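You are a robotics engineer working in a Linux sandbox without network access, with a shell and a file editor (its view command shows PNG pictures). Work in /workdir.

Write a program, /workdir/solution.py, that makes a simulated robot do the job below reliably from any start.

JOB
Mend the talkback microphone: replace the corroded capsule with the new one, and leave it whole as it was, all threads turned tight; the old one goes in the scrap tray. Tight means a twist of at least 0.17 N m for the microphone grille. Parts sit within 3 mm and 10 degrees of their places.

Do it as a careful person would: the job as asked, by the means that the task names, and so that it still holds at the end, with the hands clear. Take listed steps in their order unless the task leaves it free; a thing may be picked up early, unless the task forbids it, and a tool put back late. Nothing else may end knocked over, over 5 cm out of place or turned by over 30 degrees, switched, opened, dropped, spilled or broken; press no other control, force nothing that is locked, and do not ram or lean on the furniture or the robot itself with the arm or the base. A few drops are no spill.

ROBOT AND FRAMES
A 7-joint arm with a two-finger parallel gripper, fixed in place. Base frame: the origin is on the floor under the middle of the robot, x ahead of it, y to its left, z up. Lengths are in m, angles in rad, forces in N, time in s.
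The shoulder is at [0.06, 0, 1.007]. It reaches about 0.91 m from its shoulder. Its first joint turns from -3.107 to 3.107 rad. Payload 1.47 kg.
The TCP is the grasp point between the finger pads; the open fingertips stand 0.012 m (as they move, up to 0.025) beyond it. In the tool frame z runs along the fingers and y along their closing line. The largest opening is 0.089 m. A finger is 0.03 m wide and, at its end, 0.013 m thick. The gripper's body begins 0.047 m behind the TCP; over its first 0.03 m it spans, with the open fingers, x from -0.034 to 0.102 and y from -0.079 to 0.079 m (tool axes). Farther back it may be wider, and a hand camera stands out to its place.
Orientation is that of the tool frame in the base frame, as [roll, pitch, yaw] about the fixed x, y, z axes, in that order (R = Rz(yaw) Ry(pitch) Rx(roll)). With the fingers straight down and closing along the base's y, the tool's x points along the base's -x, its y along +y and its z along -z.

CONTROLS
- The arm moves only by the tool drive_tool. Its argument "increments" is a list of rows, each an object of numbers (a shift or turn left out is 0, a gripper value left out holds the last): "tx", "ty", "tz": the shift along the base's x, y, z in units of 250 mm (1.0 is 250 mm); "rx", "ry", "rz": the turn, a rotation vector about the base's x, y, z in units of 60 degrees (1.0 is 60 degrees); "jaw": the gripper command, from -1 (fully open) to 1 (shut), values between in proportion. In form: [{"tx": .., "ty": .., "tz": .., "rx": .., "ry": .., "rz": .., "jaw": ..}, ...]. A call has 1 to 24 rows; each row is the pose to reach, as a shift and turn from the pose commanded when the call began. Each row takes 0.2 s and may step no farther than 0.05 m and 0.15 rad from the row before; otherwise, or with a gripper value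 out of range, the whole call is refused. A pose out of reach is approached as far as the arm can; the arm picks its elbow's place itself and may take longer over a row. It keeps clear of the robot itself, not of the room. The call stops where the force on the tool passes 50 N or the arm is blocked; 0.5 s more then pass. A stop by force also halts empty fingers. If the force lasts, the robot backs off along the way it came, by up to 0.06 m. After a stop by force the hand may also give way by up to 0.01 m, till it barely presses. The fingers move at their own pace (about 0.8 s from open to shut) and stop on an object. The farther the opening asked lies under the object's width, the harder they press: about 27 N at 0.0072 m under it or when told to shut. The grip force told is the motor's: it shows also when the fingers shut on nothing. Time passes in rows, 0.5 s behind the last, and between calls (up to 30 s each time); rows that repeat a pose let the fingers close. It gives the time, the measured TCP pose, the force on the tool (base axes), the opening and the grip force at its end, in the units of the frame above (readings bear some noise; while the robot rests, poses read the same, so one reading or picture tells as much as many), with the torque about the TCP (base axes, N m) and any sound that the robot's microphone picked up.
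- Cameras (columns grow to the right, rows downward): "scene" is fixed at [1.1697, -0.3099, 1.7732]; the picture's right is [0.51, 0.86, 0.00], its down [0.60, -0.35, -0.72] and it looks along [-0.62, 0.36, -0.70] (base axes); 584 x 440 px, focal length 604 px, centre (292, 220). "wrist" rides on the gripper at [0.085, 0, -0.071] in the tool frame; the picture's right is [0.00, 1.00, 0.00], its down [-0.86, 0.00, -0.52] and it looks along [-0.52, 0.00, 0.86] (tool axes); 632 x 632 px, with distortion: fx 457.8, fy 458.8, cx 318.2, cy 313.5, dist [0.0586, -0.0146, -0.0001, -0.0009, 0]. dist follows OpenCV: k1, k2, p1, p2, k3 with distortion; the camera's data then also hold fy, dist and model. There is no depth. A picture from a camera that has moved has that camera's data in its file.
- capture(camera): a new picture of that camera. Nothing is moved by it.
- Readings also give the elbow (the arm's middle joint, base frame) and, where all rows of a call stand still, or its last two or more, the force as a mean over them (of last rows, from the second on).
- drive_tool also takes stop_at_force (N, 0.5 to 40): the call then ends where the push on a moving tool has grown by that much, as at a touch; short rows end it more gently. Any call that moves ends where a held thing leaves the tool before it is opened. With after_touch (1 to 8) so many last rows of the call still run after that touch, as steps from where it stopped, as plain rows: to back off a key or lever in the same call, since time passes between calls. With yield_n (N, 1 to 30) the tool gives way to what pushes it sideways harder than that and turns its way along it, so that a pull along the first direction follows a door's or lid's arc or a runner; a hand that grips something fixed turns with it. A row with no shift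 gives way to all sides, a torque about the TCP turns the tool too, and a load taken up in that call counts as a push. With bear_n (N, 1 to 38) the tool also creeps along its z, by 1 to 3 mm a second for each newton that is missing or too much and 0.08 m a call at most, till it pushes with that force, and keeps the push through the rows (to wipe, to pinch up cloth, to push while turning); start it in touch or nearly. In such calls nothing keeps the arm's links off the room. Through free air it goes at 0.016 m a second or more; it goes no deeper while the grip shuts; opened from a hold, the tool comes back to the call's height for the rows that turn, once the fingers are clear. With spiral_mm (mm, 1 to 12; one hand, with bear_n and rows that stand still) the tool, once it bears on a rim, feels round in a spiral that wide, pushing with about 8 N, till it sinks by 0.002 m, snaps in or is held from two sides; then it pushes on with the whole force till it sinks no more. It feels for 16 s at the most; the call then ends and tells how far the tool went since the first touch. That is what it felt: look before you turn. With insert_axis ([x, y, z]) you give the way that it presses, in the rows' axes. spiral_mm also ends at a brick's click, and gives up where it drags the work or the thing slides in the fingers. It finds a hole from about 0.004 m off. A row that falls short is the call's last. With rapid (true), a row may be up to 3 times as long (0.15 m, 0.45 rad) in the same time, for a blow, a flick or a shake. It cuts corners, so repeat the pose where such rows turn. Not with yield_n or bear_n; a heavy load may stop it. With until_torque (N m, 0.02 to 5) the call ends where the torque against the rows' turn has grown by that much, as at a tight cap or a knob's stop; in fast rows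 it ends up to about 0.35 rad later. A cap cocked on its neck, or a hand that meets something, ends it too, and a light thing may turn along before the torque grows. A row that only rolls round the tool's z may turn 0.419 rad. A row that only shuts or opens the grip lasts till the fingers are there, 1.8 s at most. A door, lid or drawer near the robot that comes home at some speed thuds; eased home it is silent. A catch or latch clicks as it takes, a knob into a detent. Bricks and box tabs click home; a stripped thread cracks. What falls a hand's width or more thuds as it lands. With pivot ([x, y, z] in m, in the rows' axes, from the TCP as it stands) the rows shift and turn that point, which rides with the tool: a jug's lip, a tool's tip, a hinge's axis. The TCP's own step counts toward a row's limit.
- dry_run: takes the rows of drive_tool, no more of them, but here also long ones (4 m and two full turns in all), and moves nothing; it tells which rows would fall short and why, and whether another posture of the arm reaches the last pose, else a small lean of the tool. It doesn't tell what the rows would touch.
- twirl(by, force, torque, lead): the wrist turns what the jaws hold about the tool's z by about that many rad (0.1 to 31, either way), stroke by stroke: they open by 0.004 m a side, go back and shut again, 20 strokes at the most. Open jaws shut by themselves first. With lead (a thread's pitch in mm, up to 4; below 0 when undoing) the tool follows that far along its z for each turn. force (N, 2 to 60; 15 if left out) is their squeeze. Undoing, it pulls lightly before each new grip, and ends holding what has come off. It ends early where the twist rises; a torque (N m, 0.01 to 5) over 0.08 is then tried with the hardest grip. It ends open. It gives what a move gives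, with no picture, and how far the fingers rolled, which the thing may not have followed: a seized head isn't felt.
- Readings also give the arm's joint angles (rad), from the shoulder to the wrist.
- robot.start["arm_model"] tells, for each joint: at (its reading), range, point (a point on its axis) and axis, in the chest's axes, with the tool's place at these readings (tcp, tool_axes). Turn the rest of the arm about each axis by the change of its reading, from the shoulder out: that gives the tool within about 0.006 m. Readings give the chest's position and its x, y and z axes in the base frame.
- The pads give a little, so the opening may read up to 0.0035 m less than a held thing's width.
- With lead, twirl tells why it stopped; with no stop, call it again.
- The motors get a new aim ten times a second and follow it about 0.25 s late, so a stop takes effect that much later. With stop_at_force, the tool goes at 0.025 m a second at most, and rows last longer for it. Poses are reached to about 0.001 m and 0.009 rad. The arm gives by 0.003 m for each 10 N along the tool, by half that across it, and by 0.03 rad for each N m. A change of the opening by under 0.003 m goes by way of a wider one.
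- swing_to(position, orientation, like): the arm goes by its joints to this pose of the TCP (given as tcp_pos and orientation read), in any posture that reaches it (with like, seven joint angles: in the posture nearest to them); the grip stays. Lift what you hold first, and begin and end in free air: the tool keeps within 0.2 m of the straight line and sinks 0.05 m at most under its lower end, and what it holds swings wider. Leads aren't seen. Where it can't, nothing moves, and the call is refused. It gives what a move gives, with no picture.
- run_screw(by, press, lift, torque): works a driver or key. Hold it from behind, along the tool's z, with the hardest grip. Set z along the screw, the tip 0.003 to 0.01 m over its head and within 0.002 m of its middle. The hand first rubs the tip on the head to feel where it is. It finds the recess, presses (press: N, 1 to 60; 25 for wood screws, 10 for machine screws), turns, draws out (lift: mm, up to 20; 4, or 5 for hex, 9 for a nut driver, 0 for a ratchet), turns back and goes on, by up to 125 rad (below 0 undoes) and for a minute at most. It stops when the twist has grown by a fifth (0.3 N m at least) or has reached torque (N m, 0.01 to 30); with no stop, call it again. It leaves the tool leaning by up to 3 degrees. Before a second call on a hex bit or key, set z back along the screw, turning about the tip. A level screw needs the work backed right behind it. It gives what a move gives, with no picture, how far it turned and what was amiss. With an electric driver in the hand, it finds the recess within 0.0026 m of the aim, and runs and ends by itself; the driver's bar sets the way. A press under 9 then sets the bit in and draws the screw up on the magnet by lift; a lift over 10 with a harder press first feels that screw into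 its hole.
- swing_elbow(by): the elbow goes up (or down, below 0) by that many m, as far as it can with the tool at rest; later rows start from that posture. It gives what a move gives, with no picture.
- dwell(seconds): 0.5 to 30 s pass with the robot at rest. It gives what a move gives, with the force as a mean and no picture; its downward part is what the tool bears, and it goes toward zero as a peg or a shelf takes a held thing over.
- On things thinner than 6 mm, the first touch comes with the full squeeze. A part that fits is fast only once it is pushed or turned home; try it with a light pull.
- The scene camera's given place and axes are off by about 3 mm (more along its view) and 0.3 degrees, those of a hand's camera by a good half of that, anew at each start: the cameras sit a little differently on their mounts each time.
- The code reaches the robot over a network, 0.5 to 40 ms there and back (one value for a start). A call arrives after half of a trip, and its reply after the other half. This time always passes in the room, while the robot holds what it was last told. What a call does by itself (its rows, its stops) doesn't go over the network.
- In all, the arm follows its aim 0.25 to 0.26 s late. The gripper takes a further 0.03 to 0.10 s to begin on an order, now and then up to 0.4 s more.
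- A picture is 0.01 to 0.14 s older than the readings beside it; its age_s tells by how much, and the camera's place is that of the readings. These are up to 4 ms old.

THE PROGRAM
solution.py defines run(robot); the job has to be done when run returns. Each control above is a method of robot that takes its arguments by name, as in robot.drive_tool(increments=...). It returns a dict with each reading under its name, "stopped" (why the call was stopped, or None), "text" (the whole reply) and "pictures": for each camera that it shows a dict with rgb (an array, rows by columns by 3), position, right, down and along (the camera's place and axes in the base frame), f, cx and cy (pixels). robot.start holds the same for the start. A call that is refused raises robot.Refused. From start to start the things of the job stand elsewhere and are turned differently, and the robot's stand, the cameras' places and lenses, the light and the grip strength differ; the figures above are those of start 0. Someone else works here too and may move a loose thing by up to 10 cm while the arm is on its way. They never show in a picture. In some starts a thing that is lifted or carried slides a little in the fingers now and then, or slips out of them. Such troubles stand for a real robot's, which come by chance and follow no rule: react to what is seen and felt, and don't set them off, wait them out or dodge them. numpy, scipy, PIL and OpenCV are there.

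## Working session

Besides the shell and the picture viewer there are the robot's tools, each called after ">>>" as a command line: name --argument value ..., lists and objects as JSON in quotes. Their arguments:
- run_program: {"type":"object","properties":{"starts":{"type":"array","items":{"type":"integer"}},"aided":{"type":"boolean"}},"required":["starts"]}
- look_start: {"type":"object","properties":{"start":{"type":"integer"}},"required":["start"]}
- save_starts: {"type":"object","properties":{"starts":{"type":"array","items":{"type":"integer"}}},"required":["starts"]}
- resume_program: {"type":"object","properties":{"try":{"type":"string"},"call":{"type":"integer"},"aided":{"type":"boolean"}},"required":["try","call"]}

Start 0 reads:
time: 0.0
tcp_pos: [0.4458, -0.1689, 1.1558]
orientation: [-3.142, 0.0, 3.141]
force: [0.8, -0.7, -0.7]
wrist_torque: [-0.01, 0.01, 0.05]
gripper_width: 0.089
grip_force: 0.1
joint angles: [-0.855, -0.164, 0.387, 1.66, 0.061, 1.634, 2.674]
elbow: [0.0732, 0.014, 1.3051]
chest position: [-0.0001, -0.0, 1.0071]
chest axes: [[1.0, 0.0, 0.0], [0.0, 1.0, 0.0], [0.0, 0.0, 1.0]]
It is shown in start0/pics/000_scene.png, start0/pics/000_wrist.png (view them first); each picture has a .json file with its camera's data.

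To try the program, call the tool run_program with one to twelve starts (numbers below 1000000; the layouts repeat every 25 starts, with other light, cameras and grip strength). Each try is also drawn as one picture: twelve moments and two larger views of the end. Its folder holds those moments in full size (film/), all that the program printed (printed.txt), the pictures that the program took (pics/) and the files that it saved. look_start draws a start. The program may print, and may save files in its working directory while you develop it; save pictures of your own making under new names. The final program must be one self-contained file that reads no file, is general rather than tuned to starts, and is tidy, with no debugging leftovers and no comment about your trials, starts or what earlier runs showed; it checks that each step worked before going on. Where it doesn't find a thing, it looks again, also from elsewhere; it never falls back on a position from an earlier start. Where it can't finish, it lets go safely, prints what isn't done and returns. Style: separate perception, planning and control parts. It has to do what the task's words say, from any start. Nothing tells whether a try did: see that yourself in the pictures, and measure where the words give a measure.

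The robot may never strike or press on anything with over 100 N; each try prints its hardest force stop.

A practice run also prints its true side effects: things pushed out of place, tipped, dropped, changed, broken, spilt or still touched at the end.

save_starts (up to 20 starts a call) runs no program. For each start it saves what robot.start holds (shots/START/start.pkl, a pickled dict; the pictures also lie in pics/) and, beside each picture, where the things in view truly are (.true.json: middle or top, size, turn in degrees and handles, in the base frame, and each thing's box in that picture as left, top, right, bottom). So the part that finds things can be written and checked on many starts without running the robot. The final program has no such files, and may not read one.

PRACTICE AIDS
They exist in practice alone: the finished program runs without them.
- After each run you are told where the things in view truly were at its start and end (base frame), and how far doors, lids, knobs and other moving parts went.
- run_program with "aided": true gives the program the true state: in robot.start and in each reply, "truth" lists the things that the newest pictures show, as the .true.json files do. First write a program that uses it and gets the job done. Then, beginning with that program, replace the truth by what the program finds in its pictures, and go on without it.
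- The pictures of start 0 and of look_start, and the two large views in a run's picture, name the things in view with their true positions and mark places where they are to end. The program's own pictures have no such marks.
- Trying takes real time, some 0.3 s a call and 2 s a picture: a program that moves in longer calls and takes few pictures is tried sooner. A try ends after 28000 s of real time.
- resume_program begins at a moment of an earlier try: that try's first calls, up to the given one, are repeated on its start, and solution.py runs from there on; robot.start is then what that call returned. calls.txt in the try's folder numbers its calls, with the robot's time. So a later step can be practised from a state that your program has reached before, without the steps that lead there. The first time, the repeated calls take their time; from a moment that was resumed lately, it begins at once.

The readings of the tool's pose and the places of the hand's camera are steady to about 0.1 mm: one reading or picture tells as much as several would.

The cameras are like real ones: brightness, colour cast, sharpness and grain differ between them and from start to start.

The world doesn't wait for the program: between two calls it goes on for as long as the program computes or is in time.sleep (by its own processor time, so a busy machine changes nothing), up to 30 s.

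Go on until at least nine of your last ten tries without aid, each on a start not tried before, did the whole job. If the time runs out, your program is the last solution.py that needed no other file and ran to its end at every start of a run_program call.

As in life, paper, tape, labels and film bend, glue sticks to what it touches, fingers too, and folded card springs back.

```bash
cd /workdir; ls -laR . | head -50; cat start0/pics/*.json; nproc; free -g; python3 -c "import cv2, scipy, numpy; print(cv2.__version__, scipy.__version__, numpy.__version__)"; pip list 2>/dev/null
```

```text
.:
total 16
drwxr-xr-x  4 agent agent 4096 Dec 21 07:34 .
drwxr-xr-x 22 root  root  4096 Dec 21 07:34 ..
drwxr-xr-x  2 agent agent 4096 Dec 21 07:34 pics
drwxr-xr-x  3 agent agent 4096 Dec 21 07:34 start0

./pics:
total 8
drwxr-xr-x 2 agent agent 4096 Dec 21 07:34 .
drwxr-xr-x 4 agent agent 4096 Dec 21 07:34 ..

./start0:
total 12
drwxr-xr-x 3 agent agent 4096 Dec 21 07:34 .
drwxr-xr-x 4 agent agent 4096 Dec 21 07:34 ..
drwxr-xr-x 2 agent agent 4096 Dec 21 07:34 pics

./start0/pics:
total 840
drwxr-xr-x 2 agent agent   4096 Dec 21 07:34 .
drwxr-xr-x 3 agent agent   4096 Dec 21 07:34 ..
-rw-r--r-- 1 agent agent    197 Jan  1  1970 000_scene.json
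-rw-r--r-- 1 agent agent 429139 Jan  1  1970 000_scene.png
-rw-r--r-- 1 agent agent    275 Jan  1  1970 000_wrist.json
-rw-r--r-- 1 agent agent 413514 Jan  1  1970 000_wrist.png
{"position": [1.1697, -0.3099, 1.7732], "right": [0.5052, 0.863, 0.0], "down": [0.6012, -0.3519, -0.7174], "along": [-0.6192, 0.3625, -0.6966], "f": 604.4, "cx": 292.0, "cy": 220.0, "age_s": 0.038}{"position": [0.3623, -0.1694, 1.2264], "right": [0.0001, 1.0, -0.0008], "down": [0.8566, 0.0004, 0.516], "along": [0.516, -0.0007, -0.8566], "f": 457.8, "cx": 318.2, "cy": 313.5, "fy": 458.8, "dist": [0.0586, -0.0146, -0.0001, -0.0009, 0], "model": "radial", "age_s": 0.042}2
               total        used        free      shared  buff/cache   available
Mem:               3           0           3           0           0           3
Swap:              0           0           0
4.12.0 1.16.1 2.3.5
```

View /workdir/start0/pics/000_scene.png

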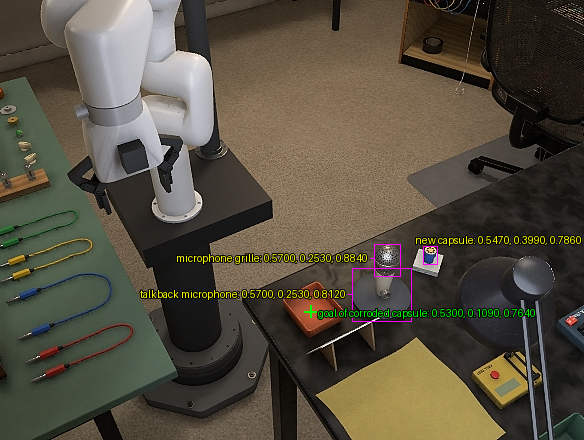

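View /workdir/start0/pics/000_wrist.png

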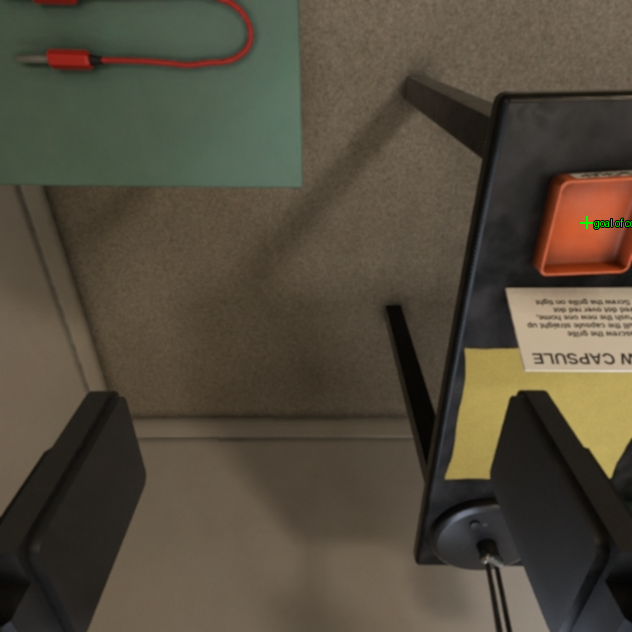

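>>> save_starts --starts '[0,1,2,3,4,5,6,7,8,9,10,11,12,13,14,15,16,17,18,19]'

```text
shots/0: start.pkl, pics/000_scene.true.json, pics/000_wrist.true.json
shots/1: start.pkl, pics/000_scene.true.json, pics/000_wrist.true.json
shots/2: start.pkl, pics/000_scene.true.json, pics/000_wrist.true.json
shots/3: start.pkl, pics/000_scene.true.json, pics/000_wrist.true.json
shots/4: start.pkl, pics/000_scene.true.json, pics/000_wrist.true.json
shots/5: start.pkl, pics/000_scene.true.json, pics/000_wrist.true.json
shots/6: start.pkl, pics/000_scene.true.json, pics/000_wrist.true.json
shots/7: start.pkl, pics/000_scene.true.json, pics/000_wrist.true.json
shots/8: start.pkl, pics/000_scene.true.json, pics/000_wrist.true.json
shots/9: start.pkl, pics/000_scene.true.json, pics/000_wrist.true.json
shots/10: start.pkl, pics/000_scene.true.json, pics/000_wrist.true.json
shots/11: start.pkl, pics/000_scene.true.json, pics/000_wrist.true.json
shots/12: start.pkl, pics/000_scene.true.json, pics/000_wrist.true.json
shots/13: start.pkl, pics/000_scene.true.json, pics/000_wrist.true.json
shots/14: start.pkl, pics/000_scene.true.json, pics/000_wrist.true.json
shots/15: start.pkl, pics/000_scene.true.json, pics/000_wrist.true.json
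shots/16: start.pkl, pics/000_scene.true.json, pics/000_wrist.true.json
shots/17: start.pkl, pics/000_scene.true.json, pics/000_wrist.true.json
shots/18: start.pkl, pics/000_scene.true.json, pics/000_wrist.true.json
shots/19: start.pkl, pics/000_scene.true.json, pics/000_wrist.true.json
```

>>> look_start --start 1

```text
time: 0.0
tcp_pos: [0.3416, 0.2543, 1.1471]
orientation: [-3.141, 0.0, 3.141]
force: [0.3, 0.6, -0.2]
wrist_torque: [-0.02, 0.01, 0.01]
gripper_width: 0.0889
grip_force: 0.1
joint angles: [0.785, -0.298, -0.04, 1.827, -0.012, 1.611, -2.395]
elbow: [0.0345, -0.0261, 1.3013]
chest position: [-0.0002, -0.0, 1.0068]
chest axes: [[1.0, 0.0, 0.0], [0.0, 1.0, 0.0], [0.0, 0.0, 1.0]]
pictures: runs/002_start1/pics/000_scene.png, runs/002_start1/pics/000_wrist.png
```

>>> save_starts --starts '[20,21,22,23,24,25,26,27,28,29,30,31,32,33,34,35,36,37,38,39]'

```text
shots/20: start.pkl, pics/000_scene.true.json, pics/000_wrist.true.json
shots/21: start.pkl, pics/000_scene.true.json, pics/000_wrist.true.json
shots/22: start.pkl, pics/000_scene.true.json, pics/000_wrist.true.json
shots/23: start.pkl, pics/000_scene.true.json, pics/000_wrist.true.json
shots/24: start.pkl, pics/000_scene.true.json, pics/000_wrist.true.json
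shots/25: start.pkl, pics/000_scene.true.json, pics/000_wrist.true.json
shots/26: start.pkl, pics/000_scene.true.json, pics/000_wrist.true.json
shots/27: start.pkl, pics/000_scene.true.json, pics/000_wrist.true.json
shots/28: start.pkl, pics/000_scene.true.json, pics/000_wrist.true.json
shots/29: start.pkl, pics/000_scene.true.json, pics/000_wrist.true.json
shots/30: start.pkl, pics/000_scene.true.json, pics/000_wrist.true.json
shots/31: start.pkl, pics/000_scene.true.json, pics/000_wrist.true.json
shots/32: start.pkl, pics/000_scene.true.json, pics/000_wrist.true.json
shots/33: start.pkl, pics/000_scene.true.json, pics/000_wrist.true.json
shots/34: start.pkl, pics/000_scene.true.json, pics/000_wrist.true.json
shots/35: start.pkl, pics/000_scene.true.json, pics/000_wrist.true.json
shots/36: start.pkl, pics/000_scene.true.json, pics/000_wrist.true.json
shots/37: start.pkl, pics/000_scene.true.json, pics/000_wrist.true.json
shots/38: start.pkl, pics/000_scene.true.json, pics/000_wrist.true.json
shots/39: start.pkl, pics/000_scene.true.json, pics/000_wrist.true.json
```

```bash
cd /workdir; ls -R shots/0 runs; cat shots/0/pics/*.true.json; python3 -c "
import pickle
d=pickle.load(open('shots/0/start.pkl','rb'))
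for k,v in d.items():
    if k=='pictures':
        for c,p in v.items(): print(c,{a:(b if a!='rgb' else b.shape) for a,b in p.items()})
    else: print(k,v)
"
```

```text
runs:
002_start1

runs/002_start1:
pics

runs/002_start1/pics:
000_scene.json
000_scene.png
000_wrist.json
000_wrist.png

shots/0:
pics
start.pkl

shots/0/pics:
000_scene.json
000_scene.png
000_scene.true.json
000_wrist.json
000_wrist.png
000_wrist.true.json
{"time_s": 0.0, "things": [{"name": "talkback microphone", "centre": [0.57, 0.253, 0.812], "size": [0.124, 0.124, 0.105], "yaw": -106.0, "tilt": 0, "foot_top_z": [0.76, 0.865], "box": [352, 268, 411, 321]}, {"name": "new capsule", "centre": [0.547, 0.399, 0.786], "size": [0.027, 0.027, 0.041], "yaw": -32.0, "tilt": 0, "foot_top_z": [0.766, 0.807], "box": [423, 246, 437, 264]}, {"name": "microphone grille", "centre": [0.57, 0.253, 0.884], "size": [0.05, 0.05, 0.06], "yaw": -106.0, "tilt": 0, "foot_top_z": [0.854, 0.915], "box": [374, 244, 400, 276]}, {"name": "talk scrap", "top": [0.53, 0.109, 0.764], "size": [0.084, 0.094], "yaw": -88.0}]}{"time_s": 0.0, "things": [{"name": "talkback microphone", "centre": [0.57, 0.253, 0.812], "size": [0.124, 0.124, 0.105], "yaw": -106.0, "tilt": 0, "foot_top_z": [0.76, 0.865]}, {"name": "new capsule", "centre": [0.547, 0.399, 0.786], "size": [0.027, 0.027, 0.041], "yaw": -32.0, "tilt": 0, "foot_top_z": [0.766, 0.807]}, {"name": "microphone grille", "centre": [0.57, 0.253, 0.884], "size": [0.05, 0.05, 0.06], "yaw": -106.0, "tilt": 0, "foot_top_z": [0.854, 0.915]}, {"name": "talk scrap", "top": [0.53, 0.109, 0.764], "size": [0.084, 0.094], "yaw": -88.0}]}stopped None
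text time: 0.0
tcp_pos: [0.4458, -0.1689, 1.1558]
orientation: [-3.142, 0.0, 3.141]
force: [0.8, -0.7, -0.7]
wrist_torque: [-0.01, 0.01, 0.05]
gripper_width: 0.089
grip_force: 0.1
joint angles: [-0.855, -0.164, 0.387, 1.66, 0.061, 1.634, 2.674]
elbow: [0.0732, 0.014, 1.3051]
chest position: [-0.0001, -0.0, 1.0071]
chest axes: [[1.0, 0.0, 0.0], [0.0, 1.0, 0.0], [0.0, 0.0, 1.0]]
time 0.0
tcp_pos [0.4458, -0.1689, 1.1558]
orientation [-3.142, 0.0, 3.141]
force [0.8, -0.7, -0.7]
wrist_torque [-0.01, 0.01, 0.05]
gripper_width 0.089
grip_force 0.1
joint angles [-0.855, -0.164, 0.387, 1.66, 0.061, 1.634, 2.674]
elbow [0.0732, 0.014, 1.3051]
chest position [-0.0001, -0.0, 1.0071]
chest axes [[1.0, 0.0, 0.0], [0.0, 1.0, 0.0], [0.0, 0.0, 1.0]]
scene {'position': array([ 1.1697, -0.3099,  1.7732]), 'right': array([0.5052, 0.863 , 0.    ]), 'down': array([ 0.6012, -0.3519, -0.7174]), 'along': array([-0.6192,  0.3625, -0.6966]), 'f': 604.4, 'cx': 292.0, 'cy': 220.0, 'age_s': 0.038, 'rgb': (440, 584, 3)}
wrist {'position': array([ 0.3623, -0.1694,  1.2264]), 'right': array([ 1.e-04,  1.e+00, -8.e-04]), 'down': array([8.566e-01, 4.000e-04, 5.160e-01]), 'along': array([ 5.160e-01, -7.000e-04, -8.566e-01]), 'f': 457.8, 'cx': 318.2, 'cy': 313.5, 'fy': 458.8, 'dist': array([ 0.0586, -0.0146, -0.0001, -0.0009,  0.    ]), 'model': 'radial', 'age_s': 0.042, 'rgb': (632, 632, 3)}
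arm_model {'at': [-0.85451, -0.16424, 0.38746, 1.66051, 0.06178, 1.63328, 2.67384], 'range': [[-3.05433, 3.05433], [-2.02458, 2.05949], [-3.05433, 3.05433], [-0.05236, 3.15905], [-3.05433, 3.05433], [-1.65806, 3.10669], [-3.05433, 3.05433]], 'point': [[0.06, 0.0, 0.0], [0.06, 0.0, 0.0], [0.0285, 0.0361, 0.2891], [0.075, 0.013, 0.297], [0.378, -0.1347, 0.3955], [0.378, -0.1347, 0.3955], [0.4458, -0.169, 0.2985]], 'axis': [[0.0, 0.0, 1.0], [0.7542, 0.6566, 0.0], [-0.1074, 0.1233, 0.9865], [0.4535, 0.8891, -0.0618], [0.8908, -0.4501, 0.0623], [0.451, 0.8925, -0.0001], [-0.0001, -0.0001, -1.0]], 'slides': [False, False, False, False, False, False, False], 'tcp': [0.4458, -0.169, 0.1487], 'tool_axes': [[-1.0, 0.0001, 0.0001], [0.0001, 1.0, -0.0001], [-0.0001, -0.0001, -1.0]]}
```

View /workdir/runs/002_start1/pics/000_scene.png

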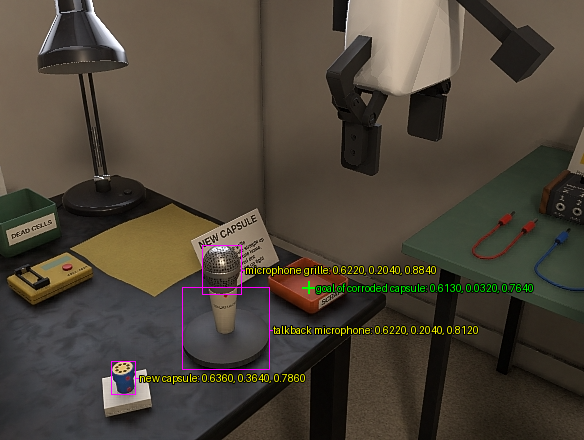

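View /workdir/runs/002_start1/pics/000_wrist.png

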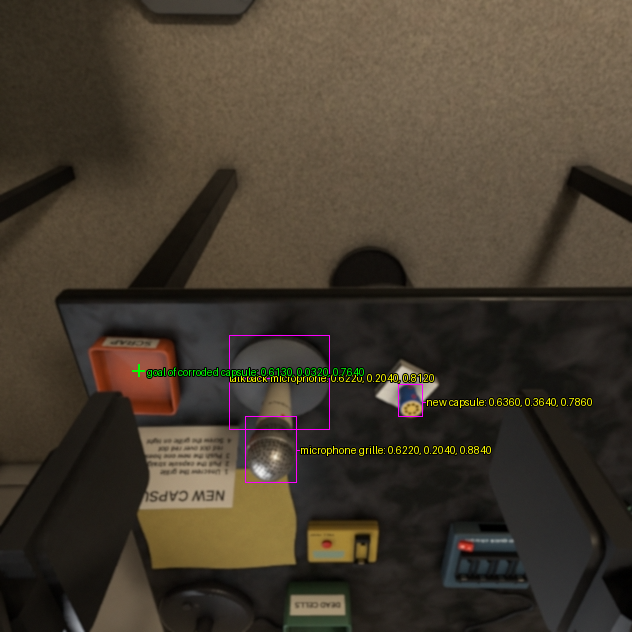

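```bash
cd /workdir; mkdir -p dev; cat > dev/survey.py <<'E'
import pickle, json, numpy as np, cv2
ims=[];ws=[]
for s in range(40):
    d=pickle.load(open(f'shots/{s}/start.pkl','rb'))
    t=json.load(open(f'shots/{s}/pics/000_scene.true.json'))['things']
    print(s, d['tcp_pos'], np.round(d['pictures']['scene']['position'],2), d['pictures']['scene']['rgb'].shape, d['pictures']['wrist']['rgb'].shape, d['chest position'][2],d['joint angles'][6])
    print('    ', [(x['name'][:10], x.get('centre',x.get('top')), x['yaw'], x['size']) for x in t])
    a=d['pictures']['scene']['rgb'][...,::-1].copy(); cv2.putText(a,str(s),(5,25),0,1,(0,255,0),2); ims.append(cv2.resize(a,(584,440)))
    a=d['pictures']['wrist']['rgb'][...,::-1].copy(); cv2.putText(a,str(s),(5,25),0,1,(0,255,0),2); ws.append(cv2.resize(a,(400,400)))
for k in range(3):
    sub=ims[k*9:k*9+9]
    cv2.imwrite(f'dev/scene{k}.png', np.vstack([np.hstack(sub[i*3:i*3+3]) for i in range(3)]))
cv2.imwrite('dev/wrists.png', np.vstack([np.hstack(ws[i*5:i*5+5]) for i in range(5)]))
E
python3 dev/survey.py
```

```text
0 [0.4458, -0.1689, 1.1558] [ 1.17 -0.31  1.77] (440, 584, 3) (632, 632, 3) 1.0071 2.674
     [('talkback m', [0.57, 0.253, 0.812], -106.0, [0.124, 0.124, 0.105]), ('new capsul', [0.547, 0.399, 0.786], -32.0, [0.027, 0.027, 0.041]), ('microphone', [0.57, 0.253, 0.884], -106.0, [0.05, 0.05, 0.06]), ('talk scrap', [0.53, 0.109, 0.764], -88.0, [0.084, 0.094])]
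1 [0.3416, 0.2543, 1.1471] [0.1  0.66 1.32] (440, 584, 3) (632, 632, 3) 1.0068 -2.395
     [('talkback m', [0.622, 0.204, 0.812], -122.0, [0.124, 0.124, 0.105]), ('new capsul', [0.636, 0.364, 0.786], -101.0, [0.027, 0.027, 0.041]), ('microphone', [0.622, 0.204, 0.884], -122.0, [0.05, 0.05, 0.06]), ('talk scrap', [0.613, 0.032, 0.764], -93.0, [0.084, 0.094])]
2 [-0.0585, 0.4516, 1.1492] [ 0.5  -0.06  1.49] (440, 584, 3) (632, 632, 3) 1.0071 -1.314
     [('talkback m', [0.317, 0.573, 0.812], -42.0, [0.124, 0.124, 0.105]), ('new capsul', [0.182, 0.634, 0.786], -38.0, [0.027, 0.027, 0.041]), ('microphone', [0.317, 0.573, 0.884], -42.0, [0.05, 0.05, 0.06]), ('talk scrap', [0.382, 0.442, 0.764], -56.0, [0.084, 0.094])]
3 [0.3649, 0.1418, 1.1154] [ 0.59 -0.56  1.75] (440, 584, 3) (632, 632, 3) 1.007 -2.403
     [('talkback m', [0.592, 0.208, 0.812], -102.0, [0.124, 0.124, 0.105]), ('new capsul', [0.582, 0.335, 0.786], -73.0, [0.027, 0.027, 0.041]), ('microphone', [0.592, 0.208, 0.884], -102.0, [0.05, 0.05, 0.06]), ('talk scrap', [0.608, 0.047, 0.764], -90.0, [0.084, 0.094]), ('scrap tray', [0.608, 0.047, 0.773], -90.0, [0.09, 0.1, 0.026])]
4 [0.463, -0.0085, 1.143] [ 1.12 -0.14  1.42] (440, 584, 3) (632, 632, 3) 1.007 -2.421
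     [('talkback m', [0.703, 0.213, 0.812], -63.0, [0.124, 0.124, 0.105]), ('new capsul', [0.725, 0.385, 0.786], -53.0, [0.027, 0.027, 0.041]), ('microphone', [0.703, 0.213, 0.884], -63.0, [0.05, 0.05, 0.06]), ('talk scrap', [0.689, 0.035, 0.764], -105.0, [0.084, 0.094]), ('scrap tray', [0.689, 0.035, 0.773], -105.0, [0.09, 0.1, 0.026])]
5 [0.3661, 0.3888, 1.1093] [ 0.44 -0.38  1.39] (440, 584, 3) (632, 632, 3) 1.0069 -2.238
     [('talkback m', [0.567, 0.272, 0.812], -88.0, [0.124, 0.124, 0.105]), ('new capsul', [0.417, 0.345, 0.786], -92.0, [0.027, 0.027, 0.041]), ('microphone', [0.567, 0.272, 0.884], -88.0, [0.05, 0.05, 0.06]), ('talk scrap', [0.463, 0.126, 0.764], -67.0, [0.084, 0.094]), ('white caps', [0.417, 0.345, 0.767], -112.0, [0.056, 0.056, 0.014]), ('scrap tray', [0.463, 0.126, 0.773], -67.0, [0.09, 0.1, 0.026])]
6 [0.3832, 0.0201, 1.0691] [0.02 0.98 1.64] (440, 584, 3) (632, 632, 3) 1.0071 -2.41
     [('talkback m', [0.554, 0.234, 0.812], -92.0, [0.124, 0.124, 0.105]), ('new capsul', [0.585, 0.424, 0.786], -86.0, [0.027, 0.027, 0.041]), ('microphone', [0.554, 0.234, 0.884], -92.0, [0.05, 0.05, 0.06]), ('talk scrap', [0.515, 0.093, 0.764], -89.0, [0.084, 0.094]), ('scrap tray', [0.515, 0.093, 0.773], -89.0, [0.09, 0.1, 0.026])]
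7 [0.4513, -0.2222, 1.1323] [ 0.96 -0.31  1.51] (440, 584, 3) (632, 632, 3) 1.007 2.625
     [('talkback m', [0.626, 0.175, 0.812], -103.0, [0.124, 0.124, 0.105]), ('new capsul', [0.625, 0.313, 0.786], -59.0, [0.027, 0.027, 0.041]), ('microphone', [0.626, 0.175, 0.884], -103.0, [0.05, 0.05, 0.06]), ('talk scrap', [0.556, 0.0, 0.764], -98.0, [0.084, 0.094]), ('scrap tray', [0.556, 0.0, 0.773], -98.0, [0.09, 0.1, 0.026])]
8 [0.3898, 0.1514, 1.1509] [0.09 0.51 1.49] (440, 584, 3) (632, 632, 3) 1.007 -2.464
     [('talkback m', [0.611, 0.255, 0.812], -96.0, [0.124, 0.124, 0.105]), ('new capsul', [0.585, 0.425, 0.786], -97.0, [0.027, 0.027, 0.041]), ('microphone', [0.611, 0.255, 0.884], -96.0, [0.05, 0.05, 0.06]), ('talk scrap', [0.596, 0.111, 0.764], -87.0, [0.084, 0.094]), ('scrap tray', [0.596, 0.111, 0.773], -87.0, [0.09, 0.1, 0.026])]
9 [0.4184, -0.0783, 1.0982] [0.03 0.52 1.48] (440, 584, 3) (632, 632, 3) 1.0071 2.812
     [('talkback m', [0.547, 0.263, 0.812], -92.0, [0.124, 0.124, 0.105]), ('new capsul', [0.489, 0.398, 0.786], -69.0, [0.027, 0.027, 0.041]), ('microphone', [0.547, 0.263, 0.884], -92.0, [0.05, 0.05, 0.06]), ('talk scrap', [0.513, 0.089, 0.764], -80.0, [0.084, 0.094]), ('scrap tray', [0.513, 0.089, 0.773], -80.0, [0.09, 0.1, 0.026])]
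10 [-0.0711, 0.3678, 1.1511] [0.82 0.55 1.38] (440, 584, 3) (632, 632, 3) 1.0071 -1.229
     [('talkback m', [0.234, 0.518, 0.812], -26.0, [0.124, 0.124, 0.105]), ('new capsul', [0.136, 0.677, 0.786], -24.0, [0.027, 0.027, 0.041]), ('microphone', [0.234, 0.518, 0.884], -26.0, [0.05, 0.05, 0.06]), ('talk scrap', [0.352, 0.392, 0.764], -36.0, [0.084, 0.094])]
11 [0.2622, 0.4514, 1.1444] [0.51 0.8  1.51] (440, 584, 3) (632, 632, 3) 1.007 -1.991
     [('talkback m', [0.583, 0.154, 0.812], -85.0, [0.124, 0.124, 0.105]), ('new capsul', [0.618, 0.28, 0.786], -62.0, [0.027, 0.027, 0.041]), ('microphone', [0.583, 0.154, 0.884], -85.0, [0.05, 0.05, 0.06]), ('talk scrap', [0.508, -0.026, 0.764], -92.0, [0.084, 0.094])]
12 [0.2662, 0.3903, 1.0556] [ 0.19 -0.43  1.38] (440, 584, 3) (632, 632, 3) 1.0071 -2.059
     [('talkback m', [0.545, 0.153, 0.812], -72.0, [0.124, 0.124, 0.105]), ('new capsul', [0.694, 0.26, 0.786], -70.0, [0.027, 0.027, 0.041]), ('microphone', [0.545, 0.153, 0.884], -72.0, [0.05, 0.05, 0.06]), ('talk scrap', [0.53, -0.001, 0.764], -91.0, [0.084, 0.094])]
13 [0.3252, 0.1463, 1.1259] [-0.06  0.47  1.39] (440, 584, 3) (632, 632, 3) 1.0069 -2.445
     [('talkback m', [0.567, 0.257, 0.812], -78.0, [0.124, 0.124, 0.105]), ('new capsul', [0.589, 0.379, 0.786], -66.0, [0.027, 0.027, 0.041]), ('microphone', [0.567, 0.257, 0.884], -78.0, [0.05, 0.05, 0.06]), ('talk scrap', [0.543, 0.079, 0.764], -87.0, [0.084, 0.094]), ('scrap tray', [0.543, 0.079, 0.773], -87.0, [0.09, 0.1, 0.026])]
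14 [0.2349, 0.4432, 1.0646] [ 0.52 -0.38  1.52] (440, 584, 3) (632, 632, 3) 1.0071 -1.946
     [('talkback m', [0.659, 0.255, 0.812], -82.0, [0.124, 0.124, 0.105]), ('new capsul', [0.59, 0.418, 0.786], -103.0, [0.027, 0.027, 0.041]), ('microphone', [0.659, 0.255, 0.884], -82.0, [0.05, 0.05, 0.06]), ('talk scrap', [0.596, 0.068, 0.764], -91.0, [0.084, 0.094])]
15 [0.4271, 0.2498, 1.1454] [-0.19  0.91  1.38] (440, 584, 3) (632, 632, 3) 1.0069 -2.545
     [('talkback m', [0.21, 0.531, 0.812], -33.0, [0.124, 0.124, 0.105]), ('new capsul', [0.151, 0.649, 0.786], -14.0, [0.027, 0.027, 0.041]), ('microphone', [0.21, 0.531, 0.884], -33.0, [0.05, 0.05, 0.06]), ('talk scrap', [0.346, 0.398, 0.764], -30.0, [0.084, 0.094]), ('scrap tray', [0.346, 0.398, 0.773], -30.0, [0.09, 0.1, 0.026])]
16 [0.3512, 0.0793, 1.1428] [0.72 0.72 1.36] (440, 584, 3) (632, 632, 3) 1.007 -2.431
     [('talkback m', [0.644, 0.171, 0.812], -79.0, [0.124, 0.124, 0.105]), ('new capsul', [0.637, 0.311, 0.786], -81.0, [0.027, 0.027, 0.041]), ('microphone', [0.644, 0.171, 0.884], -79.0, [0.05, 0.05, 0.06]), ('talk scrap', [0.653, 0.015, 0.764], -71.0, [0.084, 0.094])]
17 [0.4119, 0.1829, 1.0562] [ 0.29 -0.7   1.48] (440, 584, 3) (632, 632, 3) 1.0072 -2.468
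     [('talkback m', [0.626, 0.269, 0.812], -80.0, [0.124, 0.124, 0.105]), ('new capsul', [0.577, 0.397, 0.786], -64.0, [0.027, 0.027, 0.041]), ('microphone', [0.626, 0.269, 0.884], -80.0, [0.05, 0.05, 0.06]), ('talk scrap', [0.575, 0.109, 0.764], -82.0, [0.084, 0.094]), ('scrap tray', [0.575, 0.109, 0.773], -82.0, [0.09, 0.1, 0.026]), ('white caps', [0.577, 0.397, 0.767], -84.0, [0.056, 0.056, 0.014])]
18 [0.3901, -0.2587, 1.0743] [0.54 0.33 1.4 ] (440, 584, 3) (632, 632, 3) 1.0069 2.482
     [('talkback m', [0.641, -0.324, 0.812], -132.0, [0.124, 0.124, 0.105]), ('new capsul', [0.822, -0.289, 0.786], -80.0, [0.027, 0.027, 0.041]), ('microphone', [0.641, -0.324, 0.884], -132.0, [0.05, 0.05, 0.06]), ('talk scrap', [0.522, -0.437, 0.764], -130.0, [0.084, 0.094]), ('scrap tray', [0.522, -0.437, 0.773], -130.0, [0.09, 0.1, 0.026])]
19 [0.1648, 0.4438, 1.1062] [0.81 0.24 1.4 ] (440, 584, 3) (632, 632, 3) 1.007 -1.805
     [('talkback m', [0.243, 0.48, 0.812], -57.0, [0.124, 0.124, 0.105]), ('new capsul', [0.159, 0.613, 0.786], 3.0, [0.027, 0.027, 0.041]), ('microphone', [0.243, 0.48, 0.884], -57.0, [0.05, 0.05, 0.06]), ('talk scrap', [0.319, 0.301, 0.764], -53.0, [0.084, 0.094]), ('white caps', [0.159, 0.613, 0.767], -17.0, [0.056, 0.056, 0.014]), ('scrap tray', [0.319, 0.301, 0.773], -53.0, [0.09, 0.1, 0.026])]
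20 [0.4129, 0.0469, 1.1371] [0.51 0.8  1.41] (440, 584, 3) (632, 632, 3) 1.007 -2.484
     [('talkback m', [0.567, 0.269, 0.812], -115.0, [0.124, 0.124, 0.105]), ('new capsul', [0.531, 0.411, 0.786], -45.0, [0.027, 0.027, 0.041]), ('microphone', [0.567, 0.269, 0.884], -115.0, [0.05, 0.05, 0.06]), ('talk scrap', [0.535, 0.109, 0.764], -82.0, [0.084, 0.094]), ('scrap tray', [0.535, 0.109, 0.773], -82.0, [0.09, 0.1, 0.026])]
21 [0.3869, 0.0595, 1.1352] [ 0.99 -0.44  1.72] (440, 584, 3) (632, 632, 3) 1.007 -2.428
     [('talkback m', [0.566, 0.257, 0.812], -38.0, [0.124, 0.124, 0.105]), ('new capsul', [0.644, 0.159, 0.786], 0.0, [0.027, 0.027, 0.041]), ('microphone', [0.566, 0.257, 0.884], -38.0, [0.05, 0.05, 0.06]), ('talk scrap', [0.571, 0.052, 0.764], -50.0, [0.084, 0.094]), ('scrap tray', [0.571, 0.052, 0.773], -50.0, [0.09, 0.1, 0.026])]
22 [0.3763, 0.0076, 1.071] [ 0.68 -0.36  1.44] (440, 584, 3) (632, 632, 3) 1.0071 -2.419
     [('talkback m', [0.69, 0.262, 0.812], -83.0, [0.124, 0.124, 0.105]), ('new capsul', [0.618, 0.415, 0.786], -47.0, [0.027, 0.027, 0.041]), ('microphone', [0.69, 0.262, 0.884], -83.0, [0.05, 0.05, 0.06]), ('talk scrap', [0.625, 0.095, 0.764], -68.0, [0.084, 0.094]), ('scrap tray', [0.625, 0.095, 0.773], -68.0, [0.09, 0.1, 0.026])]
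23 [0.4391, -0.0553, 1.0877] [ 0.55 -0.51  1.33] (440, 584, 3) (632, 632, 3) 1.0072 -2.698
     [('talkback m', [0.567, 0.166, 0.812], -70.0, [0.124, 0.124, 0.105]), ('new capsul', [0.623, 0.301, 0.786], -79.0, [0.027, 0.027, 0.041]), ('microphone', [0.567, 0.166, 0.884], -70.0, [0.05, 0.05, 0.06]), ('talk scrap', [0.59, 0.004, 0.764], -88.0, [0.084, 0.094]), ('scrap tray', [0.59, 0.004, 0.773], -88.0, [0.09, 0.1, 0.026])]
24 [0.474, 0.2458, 1.1329] [0.81 0.08 1.54] (440, 584, 3) (632, 632, 3) 1.007 -2.601
     [('talkback m', [0.505, 0.277, 0.812], -76.0, [0.124, 0.124, 0.105]), ('new capsul', [0.424, 0.42, 0.786], -56.0, [0.027, 0.027, 0.041]), ('microphone', [0.505, 0.277, 0.884], -76.0, [0.05, 0.05, 0.06]), ('talk scrap', [0.481, 0.122, 0.764], -113.0, [0.084, 0.094]), ('scrap tray', [0.481, 0.122, 0.773], -113.0, [0.09, 0.1, 0.026]), ('white caps', [0.424, 0.42, 0.767], -76.0, [0.056, 0.056, 0.014])]
25 [0.3837, 0.0783, 1.0757] [0.9  0.67 1.33] (440, 584, 3) (632, 632, 3) 1.007 -2.496
     [('talkback m', [0.57, 0.253, 0.812], -106.0, [0.124, 0.124, 0.105]), ('new capsul', [0.547, 0.399, 0.786], -32.0, [0.027, 0.027, 0.041]), ('microphone', [0.57, 0.253, 0.884], -106.0, [0.05, 0.05, 0.06]), ('talk scrap', [0.53, 0.109, 0.764], -88.0, [0.084, 0.094]), ('scrap tray', [0.53, 0.109, 0.773], -88.0, [0.09, 0.1, 0.026])]
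26 [0.3552, 0.1669, 1.1038] [-0.18  0.79  1.51] (440, 584, 3) (632, 632, 3) 1.0071 -2.41
     [('talkback m', [0.622, 0.204, 0.812], -122.0, [0.124, 0.124, 0.105]), ('new capsul', [0.636, 0.364, 0.786], -101.0, [0.027, 0.027, 0.041]), ('microphone', [0.622, 0.204, 0.884], -122.0, [0.05, 0.05, 0.06]), ('talk scrap', [0.613, 0.032, 0.764], -93.0, [0.084, 0.094]), ('scrap tray', [0.613, 0.032, 0.773], -93.0, [0.09, 0.1, 0.026])]
27 [0.3865, 0.2896, 1.0653] [-0.22  0.68  1.44] (440, 584, 3) (632, 632, 3) 1.0069 -2.417
     [('talkback m', [0.317, 0.573, 0.812], -42.0, [0.124, 0.124, 0.105]), ('new capsul', [0.182, 0.634, 0.786], -38.0, [0.027, 0.027, 0.041]), ('microphone', [0.317, 0.573, 0.884], -42.0, [0.05, 0.05, 0.06]), ('talk scrap', [0.382, 0.442, 0.764], -56.0, [0.084, 0.094]), ('scrap tray', [0.382, 0.442, 0.773], -56.0, [0.09, 0.1, 0.026])]
28 [0.3821, 0.0854, 1.1265] [-0.04  0.47  1.31] (440, 584, 3) (632, 632, 3) 1.007 -2.381
     [('talkback m', [0.592, 0.208, 0.812], -102.0, [0.124, 0.124, 0.105]), ('new capsul', [0.582, 0.335, 0.786], -73.0, [0.027, 0.027, 0.041]), ('microphone', [0.592, 0.208, 0.884], -102.0, [0.05, 0.05, 0.06]), ('talk scrap', [0.608, 0.047, 0.764], -90.0, [0.084, 0.094]), ('scrap tray', [0.608, 0.047, 0.773], -90.0, [0.09, 0.1, 0.026])]
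29 [0.4181, -0.1986, 1.069] [-0.    0.49  1.35] (440, 584, 3) (632, 632, 3) 1.0068 2.587
     [('talkback m', [0.703, 0.213, 0.812], -63.0, [0.124, 0.124, 0.105]), ('new capsul', [0.725, 0.385, 0.786], -53.0, [0.027, 0.027, 0.041]), ('microphone', [0.703, 0.213, 0.884], -63.0, [0.05, 0.05, 0.06]), ('talk scrap', [0.689, 0.035, 0.764], -105.0, [0.084, 0.094])]
30 [0.3799, 0.363, 1.1334] [ 0.76 -0.58  1.64] (440, 584, 3) (632, 632, 3) 1.0068 -2.293
     [('talkback m', [0.567, 0.272, 0.812], -88.0, [0.124, 0.124, 0.105]), ('new capsul', [0.417, 0.345, 0.786], -92.0, [0.027, 0.027, 0.041]), ('microphone', [0.567, 0.272, 0.884], -88.0, [0.05, 0.05, 0.06]), ('talk scrap', [0.463, 0.126, 0.764], -67.0, [0.084, 0.094]), ('white caps', [0.417, 0.345, 0.767], -112.0, [0.056, 0.056, 0.014]), ('scrap tray', [0.463, 0.126, 0.773], -67.0, [0.09, 0.1, 0.026])]
31 [0.3305, 0.392, 1.0585] [ 0.76 -0.27  1.47] (440, 584, 3) (632, 632, 3) 1.0071 -2.175
     [('talkback m', [0.554, 0.234, 0.812], -92.0, [0.124, 0.124, 0.105]), ('new capsul', [0.585, 0.424, 0.786], -86.0, [0.027, 0.027, 0.041]), ('microphone', [0.554, 0.234, 0.884], -92.0, [0.05, 0.05, 0.06]), ('talk scrap', [0.515, 0.093, 0.764], -89.0, [0.084, 0.094]), ('white caps', [0.585, 0.424, 0.767], -106.0, [0.056, 0.056, 0.014])]
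32 [0.389, -0.047, 1.0969] [-0.17  0.81  1.48] (440, 584, 3) (632, 632, 3) 1.007 -2.665
     [('talkback m', [0.626, 0.175, 0.812], -103.0, [0.124, 0.124, 0.105]), ('new capsul', [0.625, 0.313, 0.786], -59.0, [0.027, 0.027, 0.041]), ('microphone', [0.626, 0.175, 0.884], -103.0, [0.05, 0.05, 0.06]), ('talk scrap', [0.556, 0.0, 0.764], -98.0, [0.084, 0.094]), ('scrap tray', [0.556, 0.0, 0.773], -98.0, [0.09, 0.1, 0.026])]
33 [0.3911, 0.0162, 1.0906] [-0.13  0.77  1.64] (440, 584, 3) (632, 632, 3) 1.0071 -2.354
     [('talkback m', [0.611, 0.255, 0.812], -96.0, [0.124, 0.124, 0.105]), ('new capsul', [0.585, 0.425, 0.786], -97.0, [0.027, 0.027, 0.041]), ('microphone', [0.611, 0.255, 0.884], -96.0, [0.05, 0.05, 0.06]), ('talk scrap', [0.596, 0.111, 0.764], -87.0, [0.084, 0.094]), ('scrap tray', [0.596, 0.111, 0.773], -87.0, [0.09, 0.1, 0.026])]
34 [0.4471, -0.1189, 1.1438] [0.08 0.69 1.38] (440, 584, 3) (632, 632, 3) 1.0069 2.77
     [('talkback m', [0.547, 0.263, 0.812], -92.0, [0.124, 0.124, 0.105]), ('new capsul', [0.489, 0.398, 0.786], -69.0, [0.027, 0.027, 0.041]), ('microphone', [0.547, 0.263, 0.884], -92.0, [0.05, 0.05, 0.06]), ('talk scrap', [0.513, 0.089, 0.764], -80.0, [0.084, 0.094]), ('scrap tray', [0.513, 0.089, 0.773], -80.0, [0.09, 0.1, 0.026])]
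35 [0.2097, 0.443, 1.1052] [0.93 0.09 1.73] (440, 584, 3) (632, 632, 3) 1.0069 -1.897
     [('talkback m', [0.234, 0.518, 0.812], -26.0, [0.124, 0.124, 0.105]), ('new capsul', [0.136, 0.677, 0.786], -24.0, [0.027, 0.027, 0.041]), ('microphone', [0.234, 0.518, 0.884], -26.0, [0.05, 0.05, 0.06]), ('talk scrap', [0.352, 0.392, 0.764], -36.0, [0.084, 0.094]), ('scrap tray', [0.352, 0.392, 0.773], -36.0, [0.09, 0.1, 0.026]), ('white caps', [0.136, 0.677, 0.767], -44.0, [0.056, 0.056, 0.014])]
36 [0.4862, -0.2177, 1.0543] [-0.05  0.4   1.47] (440, 584, 3) (632, 632, 3) 1.007 2.669
     [('talkback m', [0.583, 0.154, 0.812], -85.0, [0.124, 0.124, 0.105]), ('new capsul', [0.618, 0.28, 0.786], -62.0, [0.027, 0.027, 0.041]), ('microphone', [0.583, 0.154, 0.884], -85.0, [0.05, 0.05, 0.06]), ('talk scrap', [0.508, -0.026, 0.764], -92.0, [0.084, 0.094]), ('scrap tray', [0.508, -0.026, 0.773], -92.0, [0.09, 0.1, 0.026])]
37 [0.1883, 0.3026, 1.133] [0.92 0.04 1.62] (440, 584, 3) (632, 632, 3) 1.0068 -1.972
     [('talkback m', [0.545, 0.153, 0.812], -72.0, [0.124, 0.124, 0.105]), ('new capsul', [0.694, 0.26, 0.786], -70.0, [0.027, 0.027, 0.041]), ('microphone', [0.545, 0.153, 0.884], -72.0, [0.05, 0.05, 0.06]), ('talk scrap', [0.53, -0.001, 0.764], -91.0, [0.084, 0.094])]
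38 [0.4718, 0.2493, 1.115] [-0.05  0.52  1.37] (440, 584, 3) (632, 632, 3) 1.0069 -2.595
     [('talkback m', [0.567, 0.257, 0.812], -78.0, [0.124, 0.124, 0.105]), ('new capsul', [0.589, 0.379, 0.786], -66.0, [0.027, 0.027, 0.041]), ('microphone', [0.567, 0.257, 0.884], -78.0, [0.05, 0.05, 0.06]), ('talk scrap', [0.543, 0.079, 0.764], -87.0, [0.084, 0.094]), ('white caps', [0.589, 0.379, 0.767], -86.0, [0.056, 0.056, 0.014]), ('scrap tray', [0.543, 0.079, 0.773], -87.0, [0.09, 0.1, 0.026])]
39 [0.3732, 0.137, 1.0995] [ 0.91 -0.25  1.44] (440, 584, 3) (632, 632, 3) 1.0071 -2.381
     [('talkback m', [0.659, 0.255, 0.812], -82.0, [0.124, 0.124, 0.105]), ('new capsul', [0.59, 0.418, 0.786], -103.0, [0.027, 0.027, 0.041]), ('microphone', [0.659, 0.255, 0.884], -82.0, [0.05, 0.05, 0.06]), ('talk scrap', [0.596, 0.068, 0.764], -91.0, [0.084, 0.094]), ('scrap tray', [0.596, 0.068, 0.773], -91.0, [0.09, 0.1, 0.026])]
```

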